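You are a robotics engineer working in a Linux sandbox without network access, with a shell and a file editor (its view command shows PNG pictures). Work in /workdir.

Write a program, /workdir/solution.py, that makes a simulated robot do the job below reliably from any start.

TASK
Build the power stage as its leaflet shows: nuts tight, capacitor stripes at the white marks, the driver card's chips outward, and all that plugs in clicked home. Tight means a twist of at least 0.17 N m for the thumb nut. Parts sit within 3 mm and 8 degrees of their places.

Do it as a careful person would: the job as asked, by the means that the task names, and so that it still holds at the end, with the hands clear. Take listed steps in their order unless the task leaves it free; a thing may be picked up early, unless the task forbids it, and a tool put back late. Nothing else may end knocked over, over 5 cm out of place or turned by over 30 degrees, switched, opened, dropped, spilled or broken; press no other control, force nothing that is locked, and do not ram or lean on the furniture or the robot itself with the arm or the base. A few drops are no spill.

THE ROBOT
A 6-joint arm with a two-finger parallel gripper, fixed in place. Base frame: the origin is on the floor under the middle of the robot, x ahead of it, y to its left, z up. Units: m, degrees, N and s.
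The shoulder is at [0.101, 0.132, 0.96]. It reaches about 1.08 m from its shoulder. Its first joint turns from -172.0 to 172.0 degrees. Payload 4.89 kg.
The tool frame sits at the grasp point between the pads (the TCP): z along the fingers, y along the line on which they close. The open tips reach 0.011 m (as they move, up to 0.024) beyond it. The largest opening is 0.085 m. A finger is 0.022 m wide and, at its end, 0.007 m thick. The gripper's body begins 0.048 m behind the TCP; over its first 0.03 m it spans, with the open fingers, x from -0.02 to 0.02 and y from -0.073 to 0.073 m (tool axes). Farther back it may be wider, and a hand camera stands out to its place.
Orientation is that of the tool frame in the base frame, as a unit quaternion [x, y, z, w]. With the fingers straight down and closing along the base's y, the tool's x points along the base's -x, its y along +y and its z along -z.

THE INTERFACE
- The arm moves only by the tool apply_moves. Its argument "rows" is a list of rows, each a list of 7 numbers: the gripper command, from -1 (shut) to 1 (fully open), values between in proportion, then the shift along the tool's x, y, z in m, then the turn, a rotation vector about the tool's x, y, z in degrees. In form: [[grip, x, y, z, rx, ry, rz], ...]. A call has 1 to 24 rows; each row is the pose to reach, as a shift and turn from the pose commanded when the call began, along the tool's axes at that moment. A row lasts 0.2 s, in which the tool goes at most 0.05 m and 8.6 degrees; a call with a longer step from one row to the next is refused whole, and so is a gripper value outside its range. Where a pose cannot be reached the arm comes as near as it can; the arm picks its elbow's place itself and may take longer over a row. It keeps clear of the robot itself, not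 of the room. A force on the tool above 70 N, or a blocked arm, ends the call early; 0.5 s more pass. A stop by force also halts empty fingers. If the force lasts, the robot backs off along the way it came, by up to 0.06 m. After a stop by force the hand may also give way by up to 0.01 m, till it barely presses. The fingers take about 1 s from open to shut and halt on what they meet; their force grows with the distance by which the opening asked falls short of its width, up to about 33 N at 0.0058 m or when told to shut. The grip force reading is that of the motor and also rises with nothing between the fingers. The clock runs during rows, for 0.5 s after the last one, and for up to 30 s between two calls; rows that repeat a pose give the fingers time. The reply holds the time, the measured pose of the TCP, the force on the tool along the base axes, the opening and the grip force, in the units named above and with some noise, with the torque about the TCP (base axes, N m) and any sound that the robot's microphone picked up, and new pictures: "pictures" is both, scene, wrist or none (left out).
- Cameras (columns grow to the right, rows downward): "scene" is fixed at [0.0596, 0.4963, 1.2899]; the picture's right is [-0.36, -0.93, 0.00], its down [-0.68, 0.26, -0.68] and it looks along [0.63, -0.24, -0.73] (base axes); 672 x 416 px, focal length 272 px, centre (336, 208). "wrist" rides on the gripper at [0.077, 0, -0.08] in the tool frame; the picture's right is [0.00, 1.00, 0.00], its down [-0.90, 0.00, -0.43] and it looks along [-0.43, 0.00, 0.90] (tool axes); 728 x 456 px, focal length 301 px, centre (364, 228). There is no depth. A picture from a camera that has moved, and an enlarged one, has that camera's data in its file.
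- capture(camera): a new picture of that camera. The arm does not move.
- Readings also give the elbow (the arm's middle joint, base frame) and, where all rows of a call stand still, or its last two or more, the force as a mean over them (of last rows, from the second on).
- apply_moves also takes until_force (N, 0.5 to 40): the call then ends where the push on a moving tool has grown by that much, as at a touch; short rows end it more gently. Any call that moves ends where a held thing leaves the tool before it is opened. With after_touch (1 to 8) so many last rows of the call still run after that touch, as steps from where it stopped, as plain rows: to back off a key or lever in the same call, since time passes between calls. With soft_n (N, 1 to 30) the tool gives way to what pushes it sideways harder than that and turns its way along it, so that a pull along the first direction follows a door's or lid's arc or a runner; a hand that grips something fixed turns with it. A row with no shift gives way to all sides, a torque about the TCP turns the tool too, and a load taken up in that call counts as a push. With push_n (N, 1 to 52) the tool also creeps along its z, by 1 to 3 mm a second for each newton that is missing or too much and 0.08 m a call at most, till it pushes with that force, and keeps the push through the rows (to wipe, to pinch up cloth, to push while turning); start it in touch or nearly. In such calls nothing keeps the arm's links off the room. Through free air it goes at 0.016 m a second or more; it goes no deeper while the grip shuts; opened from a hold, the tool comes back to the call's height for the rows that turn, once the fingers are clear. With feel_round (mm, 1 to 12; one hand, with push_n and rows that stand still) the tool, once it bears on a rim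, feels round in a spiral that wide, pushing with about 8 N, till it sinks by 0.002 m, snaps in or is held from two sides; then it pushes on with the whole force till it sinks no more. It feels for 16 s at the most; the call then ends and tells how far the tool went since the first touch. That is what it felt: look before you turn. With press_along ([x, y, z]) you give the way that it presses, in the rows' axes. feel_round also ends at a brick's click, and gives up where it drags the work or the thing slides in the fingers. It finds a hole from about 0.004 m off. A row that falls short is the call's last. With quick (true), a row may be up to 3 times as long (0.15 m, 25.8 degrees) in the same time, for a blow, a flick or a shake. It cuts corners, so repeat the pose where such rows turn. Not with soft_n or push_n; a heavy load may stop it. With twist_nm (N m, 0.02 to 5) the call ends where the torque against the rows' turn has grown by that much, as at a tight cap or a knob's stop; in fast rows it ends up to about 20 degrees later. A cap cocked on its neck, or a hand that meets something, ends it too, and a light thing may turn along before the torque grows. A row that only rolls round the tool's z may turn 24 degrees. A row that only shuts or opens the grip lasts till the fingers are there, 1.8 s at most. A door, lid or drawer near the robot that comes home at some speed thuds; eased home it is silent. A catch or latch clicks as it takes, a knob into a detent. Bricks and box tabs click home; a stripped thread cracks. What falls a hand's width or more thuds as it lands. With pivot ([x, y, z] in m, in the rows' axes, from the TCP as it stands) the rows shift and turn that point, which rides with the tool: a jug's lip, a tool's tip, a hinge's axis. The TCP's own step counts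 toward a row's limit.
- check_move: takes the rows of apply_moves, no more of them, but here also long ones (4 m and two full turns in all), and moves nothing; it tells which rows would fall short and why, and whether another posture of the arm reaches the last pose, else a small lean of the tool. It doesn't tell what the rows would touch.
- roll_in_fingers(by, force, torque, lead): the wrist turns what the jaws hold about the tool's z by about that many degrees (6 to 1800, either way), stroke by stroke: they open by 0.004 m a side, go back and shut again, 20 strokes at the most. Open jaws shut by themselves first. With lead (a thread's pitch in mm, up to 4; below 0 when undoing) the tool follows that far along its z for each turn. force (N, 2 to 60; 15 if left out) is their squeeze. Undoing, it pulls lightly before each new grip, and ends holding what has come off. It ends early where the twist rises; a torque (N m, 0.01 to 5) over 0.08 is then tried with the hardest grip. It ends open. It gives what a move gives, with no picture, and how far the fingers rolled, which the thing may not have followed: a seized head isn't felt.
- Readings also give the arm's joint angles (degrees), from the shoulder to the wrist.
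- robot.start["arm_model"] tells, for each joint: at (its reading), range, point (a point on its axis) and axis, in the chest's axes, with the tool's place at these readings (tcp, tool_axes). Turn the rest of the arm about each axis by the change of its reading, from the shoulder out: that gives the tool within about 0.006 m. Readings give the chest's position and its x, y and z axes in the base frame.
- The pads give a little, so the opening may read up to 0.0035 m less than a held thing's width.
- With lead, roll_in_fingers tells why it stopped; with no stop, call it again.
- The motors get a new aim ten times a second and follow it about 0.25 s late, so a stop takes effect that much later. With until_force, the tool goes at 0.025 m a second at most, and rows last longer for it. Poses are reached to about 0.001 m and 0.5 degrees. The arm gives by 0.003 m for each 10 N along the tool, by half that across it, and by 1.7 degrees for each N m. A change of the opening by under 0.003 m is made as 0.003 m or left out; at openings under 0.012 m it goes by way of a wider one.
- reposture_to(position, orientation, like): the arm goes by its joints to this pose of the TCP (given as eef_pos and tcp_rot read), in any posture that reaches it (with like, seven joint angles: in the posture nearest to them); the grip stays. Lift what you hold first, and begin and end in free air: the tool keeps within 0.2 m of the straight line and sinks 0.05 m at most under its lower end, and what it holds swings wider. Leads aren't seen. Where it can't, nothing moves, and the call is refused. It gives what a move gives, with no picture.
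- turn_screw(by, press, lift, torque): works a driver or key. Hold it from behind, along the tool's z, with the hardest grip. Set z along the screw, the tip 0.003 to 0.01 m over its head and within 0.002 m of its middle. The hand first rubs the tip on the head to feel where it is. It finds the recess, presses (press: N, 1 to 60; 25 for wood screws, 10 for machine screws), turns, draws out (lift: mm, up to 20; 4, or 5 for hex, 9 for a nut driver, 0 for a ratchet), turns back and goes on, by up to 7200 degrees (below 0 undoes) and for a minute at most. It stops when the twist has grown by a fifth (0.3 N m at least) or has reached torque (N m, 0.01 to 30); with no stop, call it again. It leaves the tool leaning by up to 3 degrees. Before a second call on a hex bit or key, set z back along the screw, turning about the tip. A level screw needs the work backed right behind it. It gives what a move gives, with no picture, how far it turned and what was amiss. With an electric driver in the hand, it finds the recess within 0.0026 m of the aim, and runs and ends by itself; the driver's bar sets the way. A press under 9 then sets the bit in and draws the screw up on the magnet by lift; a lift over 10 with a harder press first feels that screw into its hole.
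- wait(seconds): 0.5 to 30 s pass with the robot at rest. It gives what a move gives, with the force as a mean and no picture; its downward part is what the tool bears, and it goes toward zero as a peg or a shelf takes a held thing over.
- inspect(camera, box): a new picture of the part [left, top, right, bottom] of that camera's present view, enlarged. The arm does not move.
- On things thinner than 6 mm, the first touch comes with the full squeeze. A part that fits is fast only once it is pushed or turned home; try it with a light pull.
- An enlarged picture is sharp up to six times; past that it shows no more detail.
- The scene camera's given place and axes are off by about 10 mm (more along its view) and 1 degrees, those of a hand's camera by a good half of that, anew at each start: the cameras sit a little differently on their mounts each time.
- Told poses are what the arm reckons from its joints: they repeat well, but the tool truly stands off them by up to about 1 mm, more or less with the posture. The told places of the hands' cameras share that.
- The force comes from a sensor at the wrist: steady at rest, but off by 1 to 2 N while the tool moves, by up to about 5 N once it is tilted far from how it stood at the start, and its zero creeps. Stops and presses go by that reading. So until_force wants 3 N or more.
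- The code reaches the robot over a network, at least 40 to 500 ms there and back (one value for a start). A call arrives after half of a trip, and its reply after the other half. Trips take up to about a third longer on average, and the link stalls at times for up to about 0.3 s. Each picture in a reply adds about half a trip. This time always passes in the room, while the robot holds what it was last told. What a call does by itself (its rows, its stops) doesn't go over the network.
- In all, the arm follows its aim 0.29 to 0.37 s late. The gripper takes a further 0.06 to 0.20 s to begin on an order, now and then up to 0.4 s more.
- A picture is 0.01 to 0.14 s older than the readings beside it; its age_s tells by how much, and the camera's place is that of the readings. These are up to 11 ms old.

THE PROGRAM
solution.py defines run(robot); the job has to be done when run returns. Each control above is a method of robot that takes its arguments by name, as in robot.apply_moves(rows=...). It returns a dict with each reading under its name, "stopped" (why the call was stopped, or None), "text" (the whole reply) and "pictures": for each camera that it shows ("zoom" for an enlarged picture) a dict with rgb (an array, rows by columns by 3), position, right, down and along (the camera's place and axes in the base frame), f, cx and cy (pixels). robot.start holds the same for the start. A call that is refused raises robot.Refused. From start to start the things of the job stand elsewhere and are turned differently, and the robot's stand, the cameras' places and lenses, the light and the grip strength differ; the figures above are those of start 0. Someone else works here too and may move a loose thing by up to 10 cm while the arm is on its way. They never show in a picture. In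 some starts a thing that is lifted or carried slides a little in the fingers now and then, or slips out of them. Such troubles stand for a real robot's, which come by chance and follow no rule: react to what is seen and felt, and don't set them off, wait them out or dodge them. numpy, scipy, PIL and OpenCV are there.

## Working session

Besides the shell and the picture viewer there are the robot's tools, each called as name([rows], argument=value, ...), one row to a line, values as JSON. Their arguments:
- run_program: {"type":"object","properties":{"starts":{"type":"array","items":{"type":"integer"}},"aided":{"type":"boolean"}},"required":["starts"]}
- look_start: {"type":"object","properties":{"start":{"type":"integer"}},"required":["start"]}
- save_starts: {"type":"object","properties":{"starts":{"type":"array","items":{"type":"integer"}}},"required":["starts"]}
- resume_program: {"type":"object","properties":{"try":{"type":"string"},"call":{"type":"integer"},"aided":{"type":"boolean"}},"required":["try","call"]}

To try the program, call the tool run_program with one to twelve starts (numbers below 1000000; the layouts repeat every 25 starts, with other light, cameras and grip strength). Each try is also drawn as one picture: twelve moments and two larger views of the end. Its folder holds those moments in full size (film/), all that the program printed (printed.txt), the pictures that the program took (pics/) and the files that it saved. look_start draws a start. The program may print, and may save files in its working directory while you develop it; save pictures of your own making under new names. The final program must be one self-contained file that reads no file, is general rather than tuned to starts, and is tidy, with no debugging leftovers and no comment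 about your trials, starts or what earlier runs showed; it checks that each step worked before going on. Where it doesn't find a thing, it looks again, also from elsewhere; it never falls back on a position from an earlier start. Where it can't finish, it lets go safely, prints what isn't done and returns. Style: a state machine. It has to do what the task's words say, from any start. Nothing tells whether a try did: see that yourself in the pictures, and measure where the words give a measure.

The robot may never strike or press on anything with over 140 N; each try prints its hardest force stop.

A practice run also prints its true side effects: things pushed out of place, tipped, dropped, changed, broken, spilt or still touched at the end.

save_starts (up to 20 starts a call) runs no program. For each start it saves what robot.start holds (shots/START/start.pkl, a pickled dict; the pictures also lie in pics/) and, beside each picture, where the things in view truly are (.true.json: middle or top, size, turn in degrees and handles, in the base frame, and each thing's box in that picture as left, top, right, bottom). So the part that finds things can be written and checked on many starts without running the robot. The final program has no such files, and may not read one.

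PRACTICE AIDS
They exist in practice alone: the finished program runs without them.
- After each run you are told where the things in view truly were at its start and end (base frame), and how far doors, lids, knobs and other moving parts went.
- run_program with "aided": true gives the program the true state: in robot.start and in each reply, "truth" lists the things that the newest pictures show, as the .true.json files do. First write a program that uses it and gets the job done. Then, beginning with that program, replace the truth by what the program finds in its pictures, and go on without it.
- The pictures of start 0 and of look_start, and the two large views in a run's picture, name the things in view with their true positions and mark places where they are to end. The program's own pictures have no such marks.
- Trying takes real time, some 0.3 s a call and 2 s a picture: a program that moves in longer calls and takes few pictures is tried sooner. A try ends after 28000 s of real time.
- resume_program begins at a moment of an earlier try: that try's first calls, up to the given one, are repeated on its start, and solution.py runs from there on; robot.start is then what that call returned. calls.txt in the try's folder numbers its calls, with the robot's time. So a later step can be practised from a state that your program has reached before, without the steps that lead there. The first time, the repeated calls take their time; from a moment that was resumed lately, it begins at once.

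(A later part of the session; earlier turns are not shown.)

```bash
cd /workdir; cat src/f_hand.py src/g_arm.py
```

```text
# ---------------------------------------------------------------- the hand and its room

OPEN = 85.2


def tip_reach(opening):
    """How far the fingertips reach beyond the TCP."""
    return float(np.sqrt(57 ** 2 - (opening / 2 - 6.5) ** 2) - 33)


@lru_cache(512)
def hand_boxes(opening):
    """Low and high corners of boxes round the hand's +y half: pad, finger, five links, palm, body, camera, wrist."""
    tip, y = tip_reach(opening), opening / 2
    crank = np.radians(32.5) - np.arcsin((y - 6.5) / 57)
    joints = np.linspace((y + 25.6, tip - 51), (30.6 + 31.7 * np.cos(crank), -83.5 + 31.7 * np.sin(crank)), 5)
    links = [[(-13, y, back), (13, max(wide, y + 25.6) + 8.5, front)] for wide, back, front in
             ((joints[1, 0], joints[1, 1], tip - 44), (joints[2, 0], joints[2, 1], joints[1, 1]), (joints[4, 0], -96, joints[2, 1]))]
    links.append([(-13, y, tip - 44), (13, y + 30, tip - 40)])
    return np.array([[(-11, y, tip - 39), (11, y + 7, tip)], [(-8, y, tip - 39), (8, y + 13, tip - 5)],
                     [(-20, y, -48), (20, y + 14, tip - 38)], *links, [(-20, -1, -78), (20, 42, -48)],
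                     [(-38, -1, -150), (38, 46, -78)], [(20, -1, -118), (94, 30, -68)], [(-44, -1, -285), (44, 44, -150)]])


@lru_cache(512)
def hand_corners(opening):
    shares = np.array([(i, j, k) for i in (0, 1) for j in (0, 1) for k in (0, 0.5, 1)])
    half = np.vstack([low + shares * (high - low) for low, high in hand_boxes(opening)])
    return np.vstack([half, half * (1, -1, 1)])


@lru_cache(128)
def fingers_shape(opening):
    return Shape([box((low[0] - 1, high[0] + 1), (side * low[1], side * (high[1] + 2)), (low[2], high[2]), "black")
                  for low, high in hand_boxes(opening)[:8] for side in (-1, 1)])


def hand_distance(points, opening):
    """The least distance of points in the tool frame from each box of the hand."""
    points = np.column_stack([points[:, 0], np.abs(points[:, 1]), points[:, 2]])
    boxes = hand_boxes(opening)[:, :, None]
    outside = np.maximum(np.maximum(boxes[:, 0] - points, points - boxes[:, 1]), 0)
    return np.sqrt(np.einsum("bpk,bpk->bp", outside, outside).min(1, initial=1e6))


def skyline(points):
    """The height to stay above: the ground, the leaflet, and the strips beside and behind the board where cloths lie."""
    x, y = points[..., 0], points[..., 1]
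    leaflet = np.where((np.abs(x) < 255) & (y > 143), np.minimum(2.2 * (y - 143), 340), TABLE_TOP)
    cloths = np.where(y > 200, np.where(x < 0, 110, 40), np.where(x < -512, 45, TABLE_TOP))
    return np.maximum(ground_level(points), np.maximum(leaflet, cloths))


class Room:
    """The things that the hand, and what it carries, must keep clear of."""

    def __init__(self, bodies):
        points = np.vstack([apply(body.T, body.shape.cloud) for body in bodies])
        self.points = points[points[:, 2] > ground_level(points) + 0.5]
        rim = [(x, y, 0) for x in range(-430, 431, 4) for y in (-200, 130)] + [(x, y, 0) for x in (-430, 430) for y in range(-200, 131, 4)]
        edges = CHASSIS.shape.edges[0][:, :3]
        self.points = np.vstack([self.points, rim, edges[edges[:, 2] > 1]])

    def near(self, corners, margin):
        return self.points[((self.points > corners.min(0) - margin) & (self.points < corners.max(0) + margin)).all(1)]

    def hand_clearance(self, T, opening, most=10):
        corners = apply(T, hand_corners(opening))
        above = (corners[:, 2] - skyline(corners)).min()
        if above <= 0:
            return above
        low = corners[corners[:, 2] < 180]
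        points = self.near(low, most + 30) if len(low) else self.points[:0]
        return min(above, most, hand_distance(apply(inv(T), points), opening).min())

    def body_clearance(self, body, most=10, standing=False):
        corners = apply(body.T, body.shape.corners)
        points = self.near(corners, most)
        above = most if standing else (corners[:, 2] - skyline(corners)).min()
        return min(above, body.distance(points).min(initial=most))


# ---------------------------------------------------------------- the arm

class Trouble(Exception):
    """A step did not work."""


def line(A, B, step=45.0):
    """Poses on the straight way from A to B, without A."""
    far, turn = gap(A, B)
    count = int(np.ceil(max(far / step, turn / 7.5, 1e-6)))
    return [blend(A, B, (k + 1) / count) for k in range(count)]


def backed(T, by):
    """The tool pose so far back along its fingers."""
    return shifted(T, -by * T[:3, 2])


class Arm:
    """The robot, driven in the station frame."""

    def __init__(self, robot):
        self.robot, self.reply, self.kinematics = robot, robot.start, Kinematics(robot.start)
        self.station, self.mount = np.eye(4), np.eye(4)
        self.camera = inv(self.tool) @ View(robot.start["pictures"]["wrist"]).told
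        self.asked, self.load, self.clicked = OPEN, None, False

    @property
    def tool(self):
        told = pose(np.array(self.reply["eef_pos"]) * 1000, Rotation.from_quat(self.reply["tcp_rot"]).as_matrix())
        return inv(self.station) @ told

    @property
    def opening(self):
        return float(np.clip(round(self.reply["grip_width"] * 1000), 0, OPEN))

    @property
    def force(self):
        return self.station[:3, :3].T @ self.reply["contact_force"]

    def outward(self, place):
        """The level direction from the robot to the place."""
        return unit((place - apply(inv(self.station), self.kinematics.origin)) * (1, 1, 0))

    def joints(self, T, spare=1.0):
        """The joint angles for a tool pose; None where the arm would be at its limits or the wrist among things."""
        solved = self.kinematics.solve(self.station @ T)
        if solved is None:
            return None
        q, wrist = solved[0], apply(inv(self.station), solved[1][1:]) + (0, 55, -55)
        margins = np.array([3, 3, 14, 3, 3, 5]) * spare
        limits = self.kinematics.limits
        if (q < limits[:, 0] + margins).any() or (q > limits[:, 1] - margins).any() or abs(q[4] - 90) > 72 - 6 * spare:
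            return None
        return q if (wrist[:, 2] > skyline(wrist)).all() else None

    def note(self, reply):
        """Takes in a reply. Load is the width of what the fingers should be holding."""
        self.reply = reply
        self.clicked |= any(sound in str(reply.get("heard")) for sound in ("snap", "click"))
        if self.load and self.opening < max(self.load - 5, self.load / 2):
            self.load = None
            raise Trouble("the part slipped in the fingers")

    def run(self, poses, **options):
        """Goes through the poses; returns why the robot stopped early, or None."""
        start, grip = self.tool, float(np.clip(2 * self.asked / OPEN - 1, -1, 1))
        for first in range(0, len(poses), 24):
            steps = [inv(start) @ T for T in poses[first:first + 24]]
            rows = [[grip, *(step[:3, 3] / 1000).tolist(), *rotvec(step[:3, :3]).tolist()] for step in steps]
            self.note(self.robot.apply_moves(rows=rows, **options))
            if self.reply["stopped"]:
                return self.reply["stopped"]
            start = start @ steps[-1]
            if not options and gap(self.tool, start)[0] > 25:
                return "it fell short"
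        return None

    def follow(self, poses):
        stopped = self.run(poses)
        if stopped:
            raise Trouble(f"the arm was stopped: {stopped}")

    def move(self, T, step=20.0):
        self.follow(line(self.tool, T, step))

    def settle(self, T, tries=3):
        """Comes down onto the pose, again if need be, so that the joints lag as they will in a descent from there."""
        for _ in range(tries):
            above = shifted(T, 6 * Z)
            self.follow(line(self.tool, above, 12) + [above, shifted(T, 3 * Z), T, T])
            far, turn = gap(self.tool, T)
            if far < 0.3 and turn < 0.3:
                break

    def feel(self, T, force, step=4.0):
        """Moves toward the pose until the push has grown by the force; tells whether something was met."""
        return bool(self.run(line(self.tool, T, step), until_force=force))

    def push(self, force):
        """Presses straight down with the force, and eases off again."""
        T = shifted(self.tool, -(0.55 * force + 6) * Z)
        if not self.feel(T, force, 1.5):
            self.move(shifted(self.tool, (self.tool[2, 3] - T[2, 3]) * Z))

    def work_in(self, force):
        """Pushes straight down, feeling round for the way in."""
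        self.run([self.tool] * 2, push_n=force, feel_round=3, press_along=(-self.tool[2, :3]).tolist())

    def grip(self, opening):
        self.asked, self.load = opening, None
        self.run([self.tool] * 3)

    def leg(self, A, B, curved):
        """Poses from A to B, turning by the joints and on a straight line unless curved; None if out of reach."""
        ends = [self.kinematics.solve(self.station @ T) for T in (A, B)]
        if None in ends:
            return None
        first, last = ends[0][0], ends[1][0]
        count = int(max(gap(A, B)[0] / 45, gap(A, B)[1] / 8)) + 1
        while True:
            shares = np.arange(1, count + 1) / count
            poses = [inv(self.station) @ self.kinematics.forward(first + (last - first) * s) for s in shares]
            if not curved:
                poses = [pose(A[:3, 3] + (B[:3, 3] - A[:3, 3]) * s, T[:3, :3]) for s, T in zip(shares, poses)]
            far, turn = np.max([gap(*pair) for pair in zip([A] + poses, poses)], axis=0)
            if far < 47 and turn < 8.2:
                return poses if all(self.joints(T, 0.3) is not None for T in poses) else None
            count = int(count * max(far / 46, turn / 8.1)) + 1

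    def raised(self, T, height):
        """The pose lifted to the height, and drawn in toward the robot as far as its reach demands."""
        lifted = shifted(T, Z * max(height - T[2, 3], 0))
        for inward in range(0, 121, 15):
            drawn = shifted(lifted, -inward * self.outward(T[:3, 3]))
            if self.joints(drawn, 0.6) is not None:
                return drawn
        return lifted

    def route(self, goal, room, held=None):
        """The lowest clear way to the goal: up, across and down. Held is a body in the tool frame."""
        def clear(T):
            return room.hand_clearance(T, self.opening, 20) >= 20 and \
                (held is None or room.body_clearance(Body(held.shape, T @ held.T), 15) >= 15)

        start = self.tool
        for height in (0, 70, 100, 130, 160, 200, 250, 320):
            A, B = self.raised(start, height), self.raised(goal, height)
            for curved in (False, True) if clear(B) else ():
                across = self.leg(A, B, curved)
                if across and (clear(A) or height > 150) and all(map(clear, across[::-1])):
                    up = line(start, A, 35) + [A] if gap(start, A)[0] > 0.1 else []
                    return up + across + [B] + (line(B, goal, 30) if gap(B, goal)[0] > 0.1 else [])
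        raise Trouble("no clear way for the arm")

    def travel(self, goal, room, held=None):
        self.follow(self.route(goal, room, held))

    def aim(self, target, toward, slant, distance, row):
        """The tool pose from which the target shows in that row of the picture, seen looking in a level direction."""
        along = toward * np.sin(np.radians(slant)) - Z * np.cos(np.radians(slant))
        view = pose(target - distance * along, frame(toward + Z * np.tan(np.radians(slant)), along))
        return view @ pose(R=rot(X, -np.degrees(np.arctan((228 - row) / 301)))) @ inv(self.camera @ self.mount)

    def picture(self, zoom, row, column=364):
        half = np.array([364, 228]) / zoom
        corners = np.round([column - half[0], row - half[1], column + half[0], row + half[1]]).astype(int)
        view = View(self.robot.inspect(camera="wrist", box=corners.tolist())["pictures"]["zoom"])
        view.T = inv(self.station) @ view.told @ self.mount
        view.hand = [Body(fingers_shape(self.opening), self.tool)]
        return view
```

```bash
cd /workdir; cat src/h_eyes.py src/i_plan.py
```

```text
# ---------------------------------------------------------------- finding the chassis

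PCB_MIDDLE = np.array([94.0, 0, PCB_TOP])


def green_patches(view, level, purity):
    """Rectangles (middle, heading of the long side) of green that could be the circuit board, the likeliest first."""
    red, green, blue = cv2.split(cv2.blur(view.rgb.astype(np.float32), (2, 2)))
    mask = ((green > red + purity * (0.3 * red + 5)) & (green > blue + purity * (0.12 * blue + 3))).astype(np.uint8)
    size = max(3, int(view.f / 50))
    count, labels, stats, _ = cv2.connectedComponentsWithStats(cv2.morphologyEx(mask, cv2.MORPH_CLOSE, np.ones((size, size))))
    found = []
    for label in np.flatnonzero(stats[1:, cv2.CC_STAT_AREA] > 60) + 1:
        points = view.on_level(np.argwhere(labels == label)[:, ::-1], level)
        middle, sides, turn = cv2.minAreaRect(points[:, :2].astype(np.float32))
        misfit = np.abs(np.log((np.sort(sides) + 1) / (156, 184))).sum()
        if misfit < 1.2 and 400 < np.hypot(*middle) < 1200:
            found.append((misfit, np.array([*middle, level]), turn + 90 * (sides[0] < sides[1])))
    return [patch[1:] for patch in sorted(found, key=lambda patch: patch[0])]


def likely_boards(view):
    return [patch for purity in (1, 0.4) for patch in green_patches(view, BOARD_HEIGHT + PCB_TOP, purity)[:2]]


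def station_at(middle, turn):
    return pose(middle, rot(Z, turn)) @ pose(-PCB_MIDDLE)


def chassis_in(view, guess=None):
    """The chassis' pose in the base frame as one view shows it, or None. The view is left standing in the station frame."""
    view.T, view.hand = view.told, []
    guesses = [] if guess is None else [guess]
    for middle, turn in likely_boards(view):
        guesses += [station_at(middle, turn + quarter) for quarter in (0, 180, 90, 270)]
    best = (0.38, None)
    for shift in ((0, 0, 0), (12, 0, 0), (-12, 0, 0), (0, 12, 0), (0, -12, 0)):
        for T in guesses:
            body = Body(CHASSIS.shape, T @ pose(shift))
            if fit_edges(body, [view], reaches=(12, 10, 8, 6, 6, 4, 3, 2, 2)) > 0.5:
                best = max(best, (fit_edges(body, [view]), body.T), key=lambda pair: pair[0])
            if best[0] > 0.45:
                break
        if best[1] is not None:
            view.T = inv(best[1]) @ view.told
            return best[1]
    return None


# ---------------------------------------------------------------- planning a move

@dataclass(eq=False)
class Hold:
    """Two opposite faces of a part for the pads."""
    axis: np.ndarray  # the line on which the fingers close
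    centre: tuple
    width: float
    bites: tuple      # how far the fingertips may reach past the centre, the best first
    cost: float = 0.0


def round_holds(centre, width, bites, cost=0.0):
    return [Hold(rot(Z, turn) @ X, centre, width, bites, cost) for turn in range(0, 180, 10)]


BAR_HOLDS = [hold for x in (-30, 30) for hold in (Hold(X, (x, 0, 12), 24, (6.5, 3)), Hold(X, (x, 0, 16), 24, (2, 0, -2), 12),
                                                  Hold(Y, (x, 0, 12), 14, (6.5, 3), 25))]
HOLDS = {
    "plate": [Hold(X, (0, y, 1), 38, (bite,), cost + abs(y)) for y in (0, -12, 12, -24, 24) for bite, cost in ((4, 0), (-0.8, 100))],
    "module": [Hold(X, (0, 0, 15), 33, (8, 4)), Hold(Y, (0, 0, 17), 62, (8, 4), 15)],
    "nut": round_holds((0, 0, 35.5), 24.3, (7, 4, 2)),
    "red bar": BAR_HOLDS,
    "blue bar": BAR_HOLDS,
    "capacitor": round_holds((0, 0, 36), 35, (8, 4)) + round_holds((0, 0, 22), 35, (8, 4), 12),
    "relay": [Hold(X, (0, 0, 20), 28, (7, 4, 1.5)), Hold(Y, (0, 0, 20), 22, (7, 4, 1.5), 4), Hold(Z, (0, 0, 15), 30, (6, 2), 4)],
    "transformer": [Hold(X, (0, 0, 40), 55.4, (10, 5)), Hold(X, (0, 0, 24), 55.4, (8, 4), 12), Hold(Y, (0, 0, 32), 42, (8, 4), 15)],
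    "card": [Hold(Y, (0, -1.5, 41), 5, (7, 3)), Hold(X, (0, 0, 38), 60, (6,), 60)],
    "fan": [Hold(Y, (0, 0, 44), 60, (8, 4)), Hold(X, (0, 0, 50), 25, (5,), 5), Hold(Z, (0, 0, 30), 60, (8, 4), 5)],
}


def sits_in(part, seat, far=2.5, turn=5.0):
    gaps = [gap(part.T, pose(seat.place) @ S) for S in equivalents(seat.kind)]
    return part.kind == seat.kind and any(off < far and (angle(part.T[:3, 2], Z) if part.kind == "nut" else by) < turn for off, by in gaps)


@dataclass(eq=False)
class Grip:
    hold: Hold
    T: np.ndarray  # the tool in the part's frame
    cost: float


@lru_cache
def grips_for(kind):
    grips = []
    for hold in HOLDS[kind]:
        first = X if hold.axis[2] else -Z
        for turn in HALVES if kind == "plate" else range(0, 360, 10):
            along = rot(hold.axis, turn) @ first
            grips += [Grip(hold, pose(hold.centre + (bite - tip_reach(hold.width)) * along, frame(side * hold.axis, along)), hold.cost + 8 * rank)
                      for rank, bite in enumerate(hold.bites) for side in (1, -1)]
    return grips


def slant(T):
    """How far the fingers are from pointing straight down."""
    return float(np.degrees(np.arccos(np.clip(-T[2, 2], -1, 1))))


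@dataclass
class Move:
    """Takes a part with a grip, from an opening of the fingers, and brings it to a pose."""
    grip: Grip
    opening: float
    goal: np.ndarray
    seated: bool
    cost: float


class Planner:
    """Finds a move that mounts a part, or else one that sets it down in a handier way.

    It shuns the tool poses that have failed. A part that is in the fingers already comes with its grip.
    """
    APPROACH, RELEASE = 45.0, 6.0

    def __init__(self, arm, stock, part, seat, failed=(), grip=None):
        self.arm, self.part, self.seat, self.failed, self.grip = arm, part, seat, failed, grip
        self.room, self.same, self.taken = stock.room(part), equivalents(part.kind), {}

    def reachable(self, T):
        return all(self.arm.joints(at) is not None for at in (T, backed(T, self.APPROACH), shifted(T, 30 * Z)))

    def way_in(self, T, opening, least):
        """The hand's clearance on its straight way to the pose."""
        clearance = 10.0
        for back in (0, 10, 25, self.APPROACH):
            clearance = min(clearance, self.room.hand_clearance(backed(T, back), opening))
            if clearance < least:
                break
        return clearance

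    def take(self, grip, P):
        """The cost and the opening for taking the part at the pose P with the grip, or None."""
        T, width, best = P @ grip.T, grip.hold.width, None
        if self.grip:
            return 0, width
        if not self.reachable(T):
            return None
        closed = self.room.hand_clearance(T, width)
        own = apply(inv(grip.T), self.part.shape.cloud)
        if closed < 0.8 or hand_distance(own, width)[2:].min() < 2:
            return None
        for spare, cost in ((14, 0), (8, 10)):
            opening = min(width + spare, OPEN)
            clearance = min(self.way_in(T, opening, 0.8), hand_distance(own, opening).min())
            if clearance >= 0.8:
                option = (cost + 8 * max(4 - clearance, 0) + 6 * max(2.5 - closed, 0), opening)
                best = min(best or option, option)
                if clearance > 3:
                    break
        return best

    def leave(self, grip, goal):
        """The cost of letting go of the part at the goal, or None."""
        T = shifted(goal @ grip.T, 3.5 * Z * (self.part.kind == "plate"))
        if not self.reachable(T):
            return None
        clearance = self.way_in(T, grip.hold.width + self.RELEASE, 0.4)
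        return 6 * max(3 - clearance, 0) if clearance >= 0.4 else None

    def cheapest(self, P, options, seated):
        """The best of the options (least cost, grip, possible goals) for the part at the pose P."""
        best = None
        for least, grip, goals in sorted(options, key=lambda option: option[0]):
            if best and least >= best.cost:
                break
            key = (grip, P.tobytes())
            if key not in self.taken:
                self.taken[key] = self.take(grip, P)
            if self.taken[key] is None or (best and least + self.taken[key][0] >= best.cost):
                continue
            for extra, goal in goals(grip):
                cost = least + self.taken[key][0] + extra
                if best and cost >= best.cost:
                    break
                leaving = self.leave(grip, goal)
                if leaving is not None and (not best or cost + leaving < best.cost):
                    best = Move(grip, self.taken[key][1], goal, seated, cost + leaving)
        return best

    def candidates(self, P):
        """The grips that come from above, with what each costs for the part at the pose P."""
        for grip in [self.grip] if self.grip else grips_for(self.part.kind):
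            R = P[:3, :3] @ grip.T[:3, :3]
            if self.grip or R[2, 2] < -0.45:
                shunned = sum(gap(P @ grip.T, T)[0] < 12 and gap(P @ grip.T, T)[1] < 20 for T in self.failed)
                yield grip, grip.cost + slant(R) ** 2 / 90 + 60 * abs(R[2, 1]) + 30 * shunned

    def mounting(self, P, steepest):
        """A move from the pose P to the seat, with the fingers no more than so far from upright there."""
        def goals(grip):
            poses = [pose(self.seat.place) @ S for S in self.same if slant(S @ grip.T) <= steepest]
            return sorted(((self.awkward(goal @ grip.T), goal) for goal in poses), key=lambda pair: pair[0])

        slants = lambda grip: min(slant(S @ grip.T) for S in (self.same[:1] if self.part.kind == "nut" else self.same))
        return self.cheapest(P, [(cost + 0.8 * slants(grip), grip, goals) for grip, cost in self.candidates(P) if slants(grip) <= steepest], True)

    def awkward(self, T):
        """A cost for having the camera on the far side of the hand, or under it."""
        return 3 * (1 + T[:3, 0] @ self.arm.outward(T[:3, 3])) + 45 * (T[2, 0] < -0.55)

    @cached_property
    def spots(self):
        """Free places on the board, with a cost for being cramped, far from the part or far from the robot."""
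        grid = np.array([(x, y, 0.0) for x in range(-390, 391, 15) for y in range(-165, 96, 15)])
        things = self.room.points[self.room.points[:, 2] > 0.5]
        space = cKDTree(things[:, :2]).query(grid[:, :2])[0] - np.linalg.norm(self.part.shape.corners[:, :2], axis=1).max()
        reach = np.linalg.norm((apply(self.arm.station, grid) - self.arm.kinematics.origin)[:, :2], axis=1)
        cost = 0.8 * np.maximum(35 - space, 0) + 0.04 * np.linalg.norm(grid - self.part.centre, axis=1) + 0.2 * np.maximum(reach - 790, 0)
        spots = []
        for k in np.argsort(cost):
            if space[k] > 6 and ground_level(grid[k]) == 0 and all(np.linalg.norm(grid[k] - spot) > 40 for _, spot in spots):
                spots.append((cost[k], grid[k]))
        return spots[:10]

    def resting(self, grip, down):
        """Poses on the free places with this direction of the part down, each with its cost, the cheapest first."""
        R = frame(grip.hold.axis, -down).T
        corners = self.part.shape.corners @ R.T
        under = np.r_[(R @ self.part.shape.middle)[:2], corners[:, 2].min()]
        poses = [(cost, pose(spot, rot(Z, turn)) @ pose(-under, R)) for cost, spot in self.spots for turn in range(0, 360, 20)]
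        return sorted(((cost + self.awkward(goal @ grip.T), goal) for cost, goal in poses), key=lambda pair: pair[0])

    def setting(self, P, downs, handy=lambda goal: True):
        """A move from the pose P to a free place, with one of the grip's downs(grip) directions down."""
        options = []
        for grip, cost in self.candidates(P):
            for down in downs(grip):
                lean = angle(grip.T[:3, 2], down)
                if lean < 76 and abs(down @ grip.hold.axis) < 0.1 and (lean < 35 or grip.T[:3, 0] @ down < 0):
                    goals = lambda grip, down=down: (pair for pair in self.resting(grip, down) if handy(pair[1]))
                    options.append((cost + lean ** 2 / 160, grip, goals))
        return self.cheapest(P, options, False)

    def plan(self):
        """The move to make, or None. Without a seat, the part is only to be put out of the way."""
        kind, P = self.part.kind, self.part.T
        leaning = angle(P[:3, 2], Z) > 35
        stands = kind not in ("nut", "card")
        upright = lambda grip: np.unique(-SAME[kind][:, :, 2].round(), axis=0)
        sideways = lambda grip: [s * side for s in (1, -1) for side in ([X, Y] if grip.hold.axis[2] else [np.cross(grip.hold.axis, Z)])]
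        facing = lambda goal: 0.3 < -goal[:3, 2] @ self.arm.outward(goal[:3, 3]) < 0.9
        move = None
        if self.seat and (self.grip or not (stands and leaning)):
            move = self.mounting(P, 31 if stands else 61)
        if stands:
            move = move or self.setting(P, upright)
        return move or self.setting(P, sideways, facing)
```

```bash
cd /workdir; cat src/j_job.py
```

```text
# ---------------------------------------------------------------- the job

class State(Enum):
    FIND_BENCH = auto()
    CALIBRATE = auto()
    SURVEY = auto()
    CHOOSE = auto()
    SEARCH = auto()
    LOCATE = auto()
    GRASP = auto()
    SET_DOWN = auto()
    ALIGN = auto()
    INSERT = auto()
    PRESS = auto()
    TIGHTEN = auto()
    CHECK = auto()
    RECOVER = auto()
    PUT_ASIDE = auto()
    INSPECT = auto()
    FINISH = auto()


STEPS_PER_SEAT, TROUBLES_PER_SEAT, STEPS_BEFORE_SEATS = 80, 10, 12
NUT_TORQUE = 0.24
SEARCH_PLACES = [np.array([x, y, 0.0]) for x in range(-450, 451, 180) for y in (-140, 50)]


def springs(shift, turn, along=np.eye(3), about=np.eye(3), lever=np.zeros(3)):
    """The stiffness that holds a fit to its prior, from the spreads expected along and about axes at a lever from its middle."""
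    M = np.block([[along.T, along.T @ np.radians(np.cross(np.eye(3), lever)).T], [np.zeros((3, 3)), about.T]])
    return M.T @ np.diag(1 / np.square([*shift, *turn])) @ M


class Job:
    """The state machine. Each state is the method of its name, and returns the next state."""

    def __init__(self, robot):
        self.robot, self.arm, self.stock = robot, Arm(robot), Stock()
        self.seats, self.rng = [replace(seat) for seat in SEATS], np.random.default_rng(0)
        self.seat = self.part = self.move = None
        self.held = None           # the part in the fingers, in the tool frame
        self.lost = np.zeros(3)    # where a part that is missing was last known
        self.views, self.searched, self.failed = [], [], []
        self.steps = self.troubles = self.misses = 0

    def run(self, state=State.FIND_BENCH):
        while state:
            state = self.step(state)

    def step(self, state):
        counter, limit = (self.seat, STEPS_PER_SEAT) if self.seat else (self, STEPS_BEFORE_SEATS)
        counter.steps += 1
        if counter.steps > limit or self.troubles > TROUBLES_PER_SEAT:
            state = State.FINISH
        try:
            return getattr(self, state.name.lower())()
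        except (Trouble, self.robot.Refused) as trouble:
            print(f"{state.name}: {trouble}")
            self.troubles += 1
            return None if state is State.FINISH else State.RECOVER if self.seat else State.FIND_BENCH

    # ------------------------------------------------------------ looking

    def look_from(self, T, zoom, row):
        self.arm.asked = OPEN
        self.arm.travel(self.arm.raised(T, 0), self.stock.room())
        return self.arm.picture(zoom, row)

    def two_views(self, body, distance=240, zoom=2.5, row=190):
        """Views of a body from two sides about a right angle apart; after troubles, the sides vary."""
        arm, room, target = self.arm, self.stock.room(), body.centre
        points = apply(body.T, body.shape.skin[0][:40])
        others = [other for other in self.stock.bodies(body) if other is not BENCH and other.distance(target[None])[0] > 0]
        options = []
        for turn in range(-135, 136, 15):
            for lean, farther in ((32, 0), (42, 0), (20, 20), (32, 60)):
                T = arm.aim(target, rot(Z, turn) @ arm.outward(target), lean, distance + farther, row)
                if arm.joints(T) is not None and room.hand_clearance(T, OPEN, 22) >= 22:
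                    hidden = np.any([other.hides(points, (T @ arm.camera)[:3, 3]) for other in others], axis=0).mean()
                    cost = 60 * hidden + 0.3 * abs(lean - 32) + 0.1 * farther + (turn / 45) ** 2
                    options.append((cost + 15 * min(self.troubles, 2) * self.rng.random(), turn, T))
        if not options:
            raise Trouble("no place to look from")
        pairs = [(a[0] + b[0] + 0.4 * abs(b[1] - a[1] - 90), a[2], b[2]) for a in options for b in options]
        poses = min(pairs, key=lambda pair: pair[0])[1:]
        return [self.look_from(T, zoom, row) for T in sorted(poses, key=lambda T: gap(T, arm.tool)[1])]

    def seen(self, part, views, give=(0.2, 0.15)):
        """The part as its edges show it near its pose, given how freely it may rise and tip; None if it is not there."""
        search, fit = self.stock.search(part.kind, views, part), Part(part.kind, part.T)
        rise, tip = give
        fit_edges(fit, views, search.depths, prior=(part.T, springs((1, 1, rise), (tip, tip, 1.5 * tip))))
        search.rate(fit)
        there = fit.plain or fit.edges > 0.6 and fit.colour > -0.5
        return fit if there and np.linalg.norm(fit.centre - part.centre) < 3.5 else None

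    def find_bench(self):
        arm = self.arm
        hints = [heading(middle - PCB_MIDDLE[0] * rot(Z, heading(middle) - 90)[:, 0])
                 for middle, _ in likely_boards(View(self.robot.start["pictures"]["scene"]))[:1]]
        for turn in hints + [45, -45, 0, 80, -80, 115, -115]:
            arm.station = pose(rot(Z, turn) @ (780, 0, BOARD_HEIGHT), rot(Z, turn - 90))
            for target, distance in (((40, 0, 0), 450), ((0, 0, 0), 560)):
                view = self.look_from(arm.aim(np.array(target), Y, 17, distance, 150), 1.7, 150)
                found = chassis_in(view)
                if found is not None:
                    arm.station, self.views = pose(found[:3, 3], rot(Z, heading(found[:3, 0]))), [view]
                    return State.CALIBRATE
        print("The chassis was not found.")
        return State.FINISH

    def calibrate(self):
        arm, misfit = self.arm, np.inf
        for turn, lean in ((75, 25), (0, 50), (-75, 25), (0, 10), (40, 40), (-40, 40), (0, 30)):
            view = self.look_from(arm.aim(np.array([10, 0, 20.0]), rot(Z, turn) @ Y, lean, 330, 150), 1.7, 150)
            if chassis_in(view, view.told @ inv(view.T)) is not None:
                self.views.append(view)
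                arm.station, arm.mount, misfit = calibrate(self.views, arm.station, arm.mount)
            if len(self.views) >= 5 and misfit < 0.7:
                return State.SURVEY
        raise Trouble("the views of the chassis do not agree")

    def survey(self):
        arm, views = self.arm, []
        for x in (-440, -220, 0, 220, 440):
            target = np.array([x, -75, 0.0])
            views.append(self.look_from(arm.aim(target, unit(2 * Y + arm.outward(target)), 15, 520, 150), 1.7, 150))
        self.stock.update(views)
        return State.CHOOSE

    def search(self):
        """Looks at one more stretch of the bench, outward from where the missing part was last known."""
        lost = np.clip(self.lost, (-520, -190, 0), (520, 90, 0))
        places = [place for place in (lost, *SEARCH_PLACES) if all(np.linalg.norm(place - done) > 60 for done in self.searched)]
        if not places:
            places, self.searched, self.troubles = [lost], [], self.troubles + 1
        place = min(places, key=lambda place: np.linalg.norm(place - lost))
        self.searched.append(place)
        self.stock.update(self.two_views(Part(self.seat.kind, pose(place + ground_level(place) * Z)), 330, 1.7, 150))
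        return State.CHOOSE

    # ------------------------------------------------------------ taking a part

    def choose(self):
        seat = next((seat for seat in self.seats if seat.part is None), None)
        if seat is None:
            return State.INSPECT
        self.seat = seat
        parts = [part for part in self.stock.loose if part.kind == seat.kind]
        if not parts:
            return State.SEARCH
        self.part = min(parts, key=self.effort) if len(parts) > 1 else parts[0]
        return State.LOCATE

    def plan(self, part, grip=None):
        return Planner(self.arm, self.stock, part, self.seat if part.kind == self.seat.kind else None, self.failed, grip).plan()

    def effort(self, part):
        move = self.plan(part)
        return -1 if sits_in(part, self.seat, 8, 15) else move.cost + 30 * (not move.seated) if move else 1e3

    def locate(self):
        stock, old = self.stock, self.part
        views = self.two_views(old)
        stock.loose.remove(old)
        search = stock.search(old.kind, views)
        fits = [search.polish(search.refine(Part(old.kind, old.T), (4, 3, 3, 2, 1.5, 1, 1, 0.7, 0.5))), search.find(old.centre)]
        part = self.part = max((fit for fit in fits if fit and fit.plain), key=lambda fit: fit.score, default=None)
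        stock.loose += [part] if part else []
        stock.update(views, part)
        if part is None:
            print(f"The {old.kind} is not where it was.")
            self.lost, self.troubles = old.centre, self.troubles + 1
            return State.CHOOSE
        if part.kind == "nut" and sits_in(part, self.seat, 7) and self.troubles < 3:
            stock.loose.remove(part)
            return State.TIGHTEN
        self.move = self.plan(part)
        if self.move:
            return State.GRASP
        self.part = self.in_the_way(part)
        return State.LOCATE

    def in_the_way(self, part):
        """A loose neighbour that has to be moved before the part can be taken."""
        spacing = lambda other: other.distance(apply(part.T, part.shape.cloud)).min()
        near = sorted((other for other in self.stock.loose if other is not part and spacing(other) < 90), key=spacing)
        near = [other for other in near if other.kind not in ("plate", "card")]
        for away in [[other] for other in near] + [near]:
            stock = Stock([other for other in self.stock.loose if other not in away], self.stock.mounted)
            if Planner(self.arm, stock, part, self.seat if part.kind == self.seat.kind else None).plan():
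                for other in filter(self.plan, away):
                    return other
        raise Trouble(f"no way to take the {part.kind}")

    def grasp(self):
        arm, part, grip = self.arm, self.part, self.move.grip
        self.failed.append(part.T @ grip.T)
        arm.travel(backed(part.T @ grip.T, Planner.APPROACH), self.stock.room())
        seen = self.seen(part, [arm.picture(2, 250)])
        if not seen:
            print(f"The {part.kind} does not show where it should.")
            self.troubles += 1
            return State.LOCATE
        part.T = seen.T
        T = part.T @ grip.T
        arm.grip(self.move.opening)
        if arm.feel(backed(T, 6), 7, 8) or arm.feel(T, 7) and gap(arm.tool, T)[0] > 2.5:
            raise Trouble(f"the fingers met something beside the {part.kind}")
        if part.top - ground_level(part.centre) < 4:
            arm.feel(shifted(T, -7 * Z), 5, 1.5)
        arm.grip(0)
        if not max(grip.hold.width - 4.5, 1) < arm.opening < grip.hold.width + 2.5:
            raise Trouble(f"the fingers did not close on the {part.kind}")
        self.failed.pop()
        self.stock.loose.remove(part)
        self.held, arm.load, self.misses, self.searched = Part(part.kind, inv(arm.tool) @ part.T), arm.opening, 0, []
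        self.held.T[1, 3] = inv(grip.T)[1, 3]
        if arm.feel(shifted(arm.tool, 22 * Z), 10):
            self.let_go()
            if sits_in(part, self.seat):
                return State.CHECK
            self.stock.loose.append(part)
            self.failed.append(T)
            raise Trouble(f"the {part.kind} is caught")
        return State.ALIGN if self.move.seated else State.SET_DOWN

    # ------------------------------------------------------------ holding a part

    def sight(self):
        """Fits the part in the fingers anew and returns the view. Unless it has slid, it keeps its height."""
        arm, kind, axes = self.arm, self.held.kind, self.arm.tool[:3, :3]
        view = arm.picture(1.5 if self.held.shape.radius > 50 else 2, 290)
        depth, pads = view.render([CHASSIS, *self.stock.mounted])[0], arm.tool @ pose((tip_reach(arm.opening) - 6) * Z)
        expected = Part(kind, arm.tool @ self.held.T)
        lever = pads[:3, 3] - expected.centre
        loose = springs((3, 0.7, 3), (0.7, 6, 0.7), axes, axes, lever)
        steady = springs((0.8, 0.8, 0.2), (0.5, 0.5 + 0.1 * np.linalg.norm(lever[:2]), 0.5), about=axes, lever=lever)

        def fitted(stiffness, reaches, shift=(0, 0, 0), turn=0):
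            part = Part(kind, pads @ pose(shift, rot(Y, turn)) @ inv(pads) @ expected.T)
            part.edges = fit_edges(part, [view], [depth], (*reaches, 1.5, 1, 1, 0.7, 0.5, 0.5, 0.4, 0.3), (part.T, stiffness))
            return part

        best = max((fitted(steady, (1.5,), y * Y) for y in (0, -0.8, 0.8)), key=lambda part: part.edges)
        guesses = [((x, 0, z), turn) for x in (-5, 0, 5) for z in (-3, 3, 8) for turn in (-24, -12, 0, 12, 24)] * (best.edges < 0.65)
        rival = max((fitted(loose, (4, 4, 3, 2, 2, 1.5), *guess) for guess in [(), *guesses]), key=lambda part: part.edges)
        if rival.edges > best.edges + 0.12 or np.linalg.norm(best.centre - expected.centre) > 2.5:
            best = rival
        if best.edges < 0.35:
            raise Trouble(f"the {kind} does not show in the fingers as it should")
        self.held = Part(kind, inv(arm.tool) @ best.T)
        self.held.edges = best.edges
        return view

    def seat_offset(self, view):
        """The shift at which the view shows the seat, against where the arm reckons it."""
        chassis = Body(CHASSIS.shape, np.eye(4))
        depth = view.render([Body(self.held.shape, self.arm.tool @ self.held.T), *self.stock.mounted])[0]
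        prior = np.eye(4), springs((1, 1, 0.3), (0.02, 0.02, 0.05))
        fit_edges(chassis, [view], [depth], (1.5, 1.5, 1, 1, 0.7, 0.5, 0.5, 0.4), prior)
        return apply(chassis.T, self.seat.place) - self.seat.place

    def has_slid(self):
        """Whether the part sits so differently in the fingers that the move had to be planned anew."""
        grip = Grip(self.move.grip.hold, inv(self.held.T), 0)
        far, turn = gap(grip.T, self.move.grip.T)
        if far < 3 and turn < 6:
            return False
        move = self.plan(Part(self.held.kind, self.arm.tool @ self.held.T), grip)
        if not move:
            self.misses += 3
            raise Trouble(f"the {self.held.kind} has slid too far in the fingers")
        self.move = move
        return True

    def tool_for(self, goal):
        """The tool pose that brings the held part to the goal."""
        if self.held.kind == "nut":
            planned = goal @ self.move.grip.T
            axis = planned[:3, :3] @ self.held.T[:3, 2]
            R = rot(np.cross(axis, goal[:3, 2]) + 1e-9 * X, angle(axis, goal[:3, 2])) @ planned[:3, :3]
            return pose(goal[:3, 3] - R @ self.held.T[:3, 3], R)
        return goal @ inv(self.held.T)

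    def height(self):
        """How far the held part is above its goal."""
        return (self.arm.tool @ self.held.T)[2, 3] - self.move.goal[2, 3]

    def let_go(self):
        arm = self.arm
        self.lost, self.held = arm.tool[:3, 3], None
        arm.grip(min(self.move.grip.hold.width + Planner.RELEASE, OPEN))
        arm.move(backed(arm.tool, Planner.APPROACH), 8)

    def set_down(self):
        arm, goal, kind = self.arm, self.move.goal, self.held.kind
        arm.travel(self.tool_for(shifted(goal, 18 * Z)), self.stock.room(), self.held)
        self.sight()
        if self.has_slid():
            return State.ALIGN if self.move.seated else State.SET_DOWN
        arm.feel(self.tool_for(shifted(goal, 6 * Z)), 6, 6)
        for force in (4, 6, 7):
            if self.height() > 2.2:
                arm.feel(self.tool_for(shifted(goal, -6 * Z)), force, 1.5)
        if not -5 < self.height() < 6:
            raise Trouble(f"the {kind} did not meet the board where it should")
        self.part = Part(kind, arm.tool @ self.held.T)
        self.stock.loose.append(self.part)
        self.let_go()
        return State.LOCATE if kind == self.seat.kind else State.CHOOSE

    # ------------------------------------------------------------ mounting it

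    def align(self):
        arm, lead, goal = self.arm, self.seat.lead, self.move.goal
        arm.travel(self.tool_for(shifted(goal, (lead + 16) * Z)), self.stock.room(), self.held)
        offset = self.seat_offset(self.sight())
        if self.has_slid():
            return State.ALIGN if self.move.seated else State.SET_DOWN
        arm.settle(self.tool_for(shifted(goal, offset + (lead + 3) * Z)), 1)
        offset = self.seat_offset(self.sight())
        arm.settle(self.tool_for(shifted(goal, offset + (lead + 2) * Z)))
        return State.INSERT

    def insert(self):
        arm, seat, goal = self.arm, self.seat, self.move.goal
        lower = lambda: arm.feel(shifted(arm.tool, ((3.8 if seat.kind == "plate" else -4) - self.height()) * Z), 6, 1.5)
        arm.clicked = False
        lower()
        if self.height() > seat.rest + 2.5:
            arm.work_in(9)
            if not arm.clicked:
                arm.move(self.tool_for(pose((arm.tool @ self.held.T)[:3, 3], goal[:3, :3])))
                lower()
        if not seat.rest - 2.8 < self.height() < (seat.lead - 2.5 if seat.clicks else seat.rest + 2.8):
            raise Trouble(f"the {seat.kind} does not go in")
        if seat.clicks:
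            return State.PRESS
        self.let_go()
        return State.TIGHTEN if seat.kind == "nut" else State.CHECK

    def press(self):
        for force in (28, 38):
            if not self.arm.clicked:
                self.arm.push(force)
        if not self.arm.clicked:
            raise Trouble(f"the {self.seat.kind} did not click home")
        self.let_go()
        return State.CHECK

    def tighten(self):
        arm, room = self.arm, self.stock.room()
        nut = Part("nut", pose(np.array(self.seat.place) + self.seat.rest * Z))
        at = np.array(self.seat.place) + (35.3 + tip_reach(24)) * Z
        T = min((pose(at, frame(side * X, -Z)) for side in (1, -1)), key=lambda T: T[:3, 0] @ arm.outward(at))
        arm.asked, self.lost = 36, nut.centre
        arm.travel(shifted(T, 40 * Z), Room([*self.stock.bodies(), nut]))
        if not self.seen(nut, [arm.picture(2, 250)], (3, 1)):
            raise Trouble("the nut does not stand on its stud")
        if arm.feel(T, 7):
            raise Trouble("the fingers met something beside the nut")
        for _ in range(6):
            arm.note(self.robot.roll_in_fingers(by=720, force=25, torque=NUT_TORQUE, lead=0.7))
            if "torque" in (arm.reply["stopped"] or ""):
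                arm.move(shifted(arm.tool, 40 * Z), 10)
                return State.CHECK
            arm.move(pose(at, arm.tool[:3, :3]))
        raise Trouble("the nut does not get tight")

    def in_place(self, part, seat, views):
        fit = self.seen(part, views, (1, 0.7))
        return fit is not None and sits_in(fit, seat)

    def check(self):
        seat = self.seat
        part = Part(seat.kind, pose(seat.place))
        self.lost = part.centre
        if not (self.in_place(part, seat, [self.arm.picture(2, 250)]) or self.in_place(part, seat, self.two_views(part))):
            raise Trouble(f"the {seat.kind} does not sit in its place")
        seat.part, self.troubles, self.failed = part, 0, []
        self.stock.mounted.append(part)
        return State.CHOOSE

    # ------------------------------------------------------------ troubles, and the end

    def recover(self):
        """Backs away. A part that is still held as it should be gets another try."""
        arm = self.arm
        if self.held:
            self.lost, as_before = arm.tool[:3, 3], arm.load is not None
            arm.grip(0)
            if arm.opening > 1:
                arm.load, self.misses = arm.opening, self.misses + 1
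                arm.feel(shifted(arm.tool, 20 * Z), 25)
                return State.ALIGN if as_before and self.move.seated and self.misses < 3 else State.PUT_ASIDE
            self.held = None
        else:
            arm.grip(min(max(arm.asked, arm.opening + 8), OPEN))
        arm.feel(backed(arm.tool, Planner.APPROACH), 15, 8)
        return State.CHOOSE

    def put_aside(self):
        """Lowers what is in the fingers onto a free place of the board, however it hangs, to be found and taken anew."""
        arm, room = self.arm, self.stock.room()
        spots = Planner(arm, self.stock, Part(self.held.kind, arm.tool @ self.held.T), None).spots
        poses = [pose(spot + 26 * Z, frame(rot(Z, turn) @ X, -Z)) for _, spot in spots for turn in range(0, 360, 30)]
        poses = [T for T in poses if arm.joints(T) is not None and room.hand_clearance(T, arm.opening + 8) > 2
                 and room.body_clearance(Body(self.held.shape, T @ self.held.T), standing=True) > 5]
        if poses:
            T = min(poses[:12], key=lambda T: gap(T, arm.tool)[1])
            arm.travel(shifted(T, 90 * Z), room, self.held)
        arm.feel(shifted(arm.tool, (10 - arm.tool[2, 3]) * Z), 4)
        self.let_go()
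        return State.CHOOSE

    def inspect(self):
        """Looks the whole stage over; a part that has left its place is to be mounted again."""
        views = self.two_views(CHASSIS, 330, 1.7, 150)
        for seat in self.seats:
            part = seat.part
            if seat.kind != "plate" and not (self.in_place(part, seat, views) or self.in_place(part, seat, self.two_views(part))):
                print(f"The {seat.kind} does not show in its place.")
                self.stock.mounted.remove(part)
                seat.part, self.lost = None, part.centre
                return State.CHOOSE
        return State.FINISH

    def finish(self):
        arm = self.arm
        undone = [seat.kind for seat in self.seats if seat.part is None]
        print("Not done: " + ", ".join(undone) + "." if undone else "The power stage is built.")
        if self.held:
            arm.feel(shifted(arm.tool, 20 * Z), 25)
            self.put_aside()
        arm.move(arm.raised(arm.tool, 200))
        return None


def run(robot):
    Job(robot).run()
```

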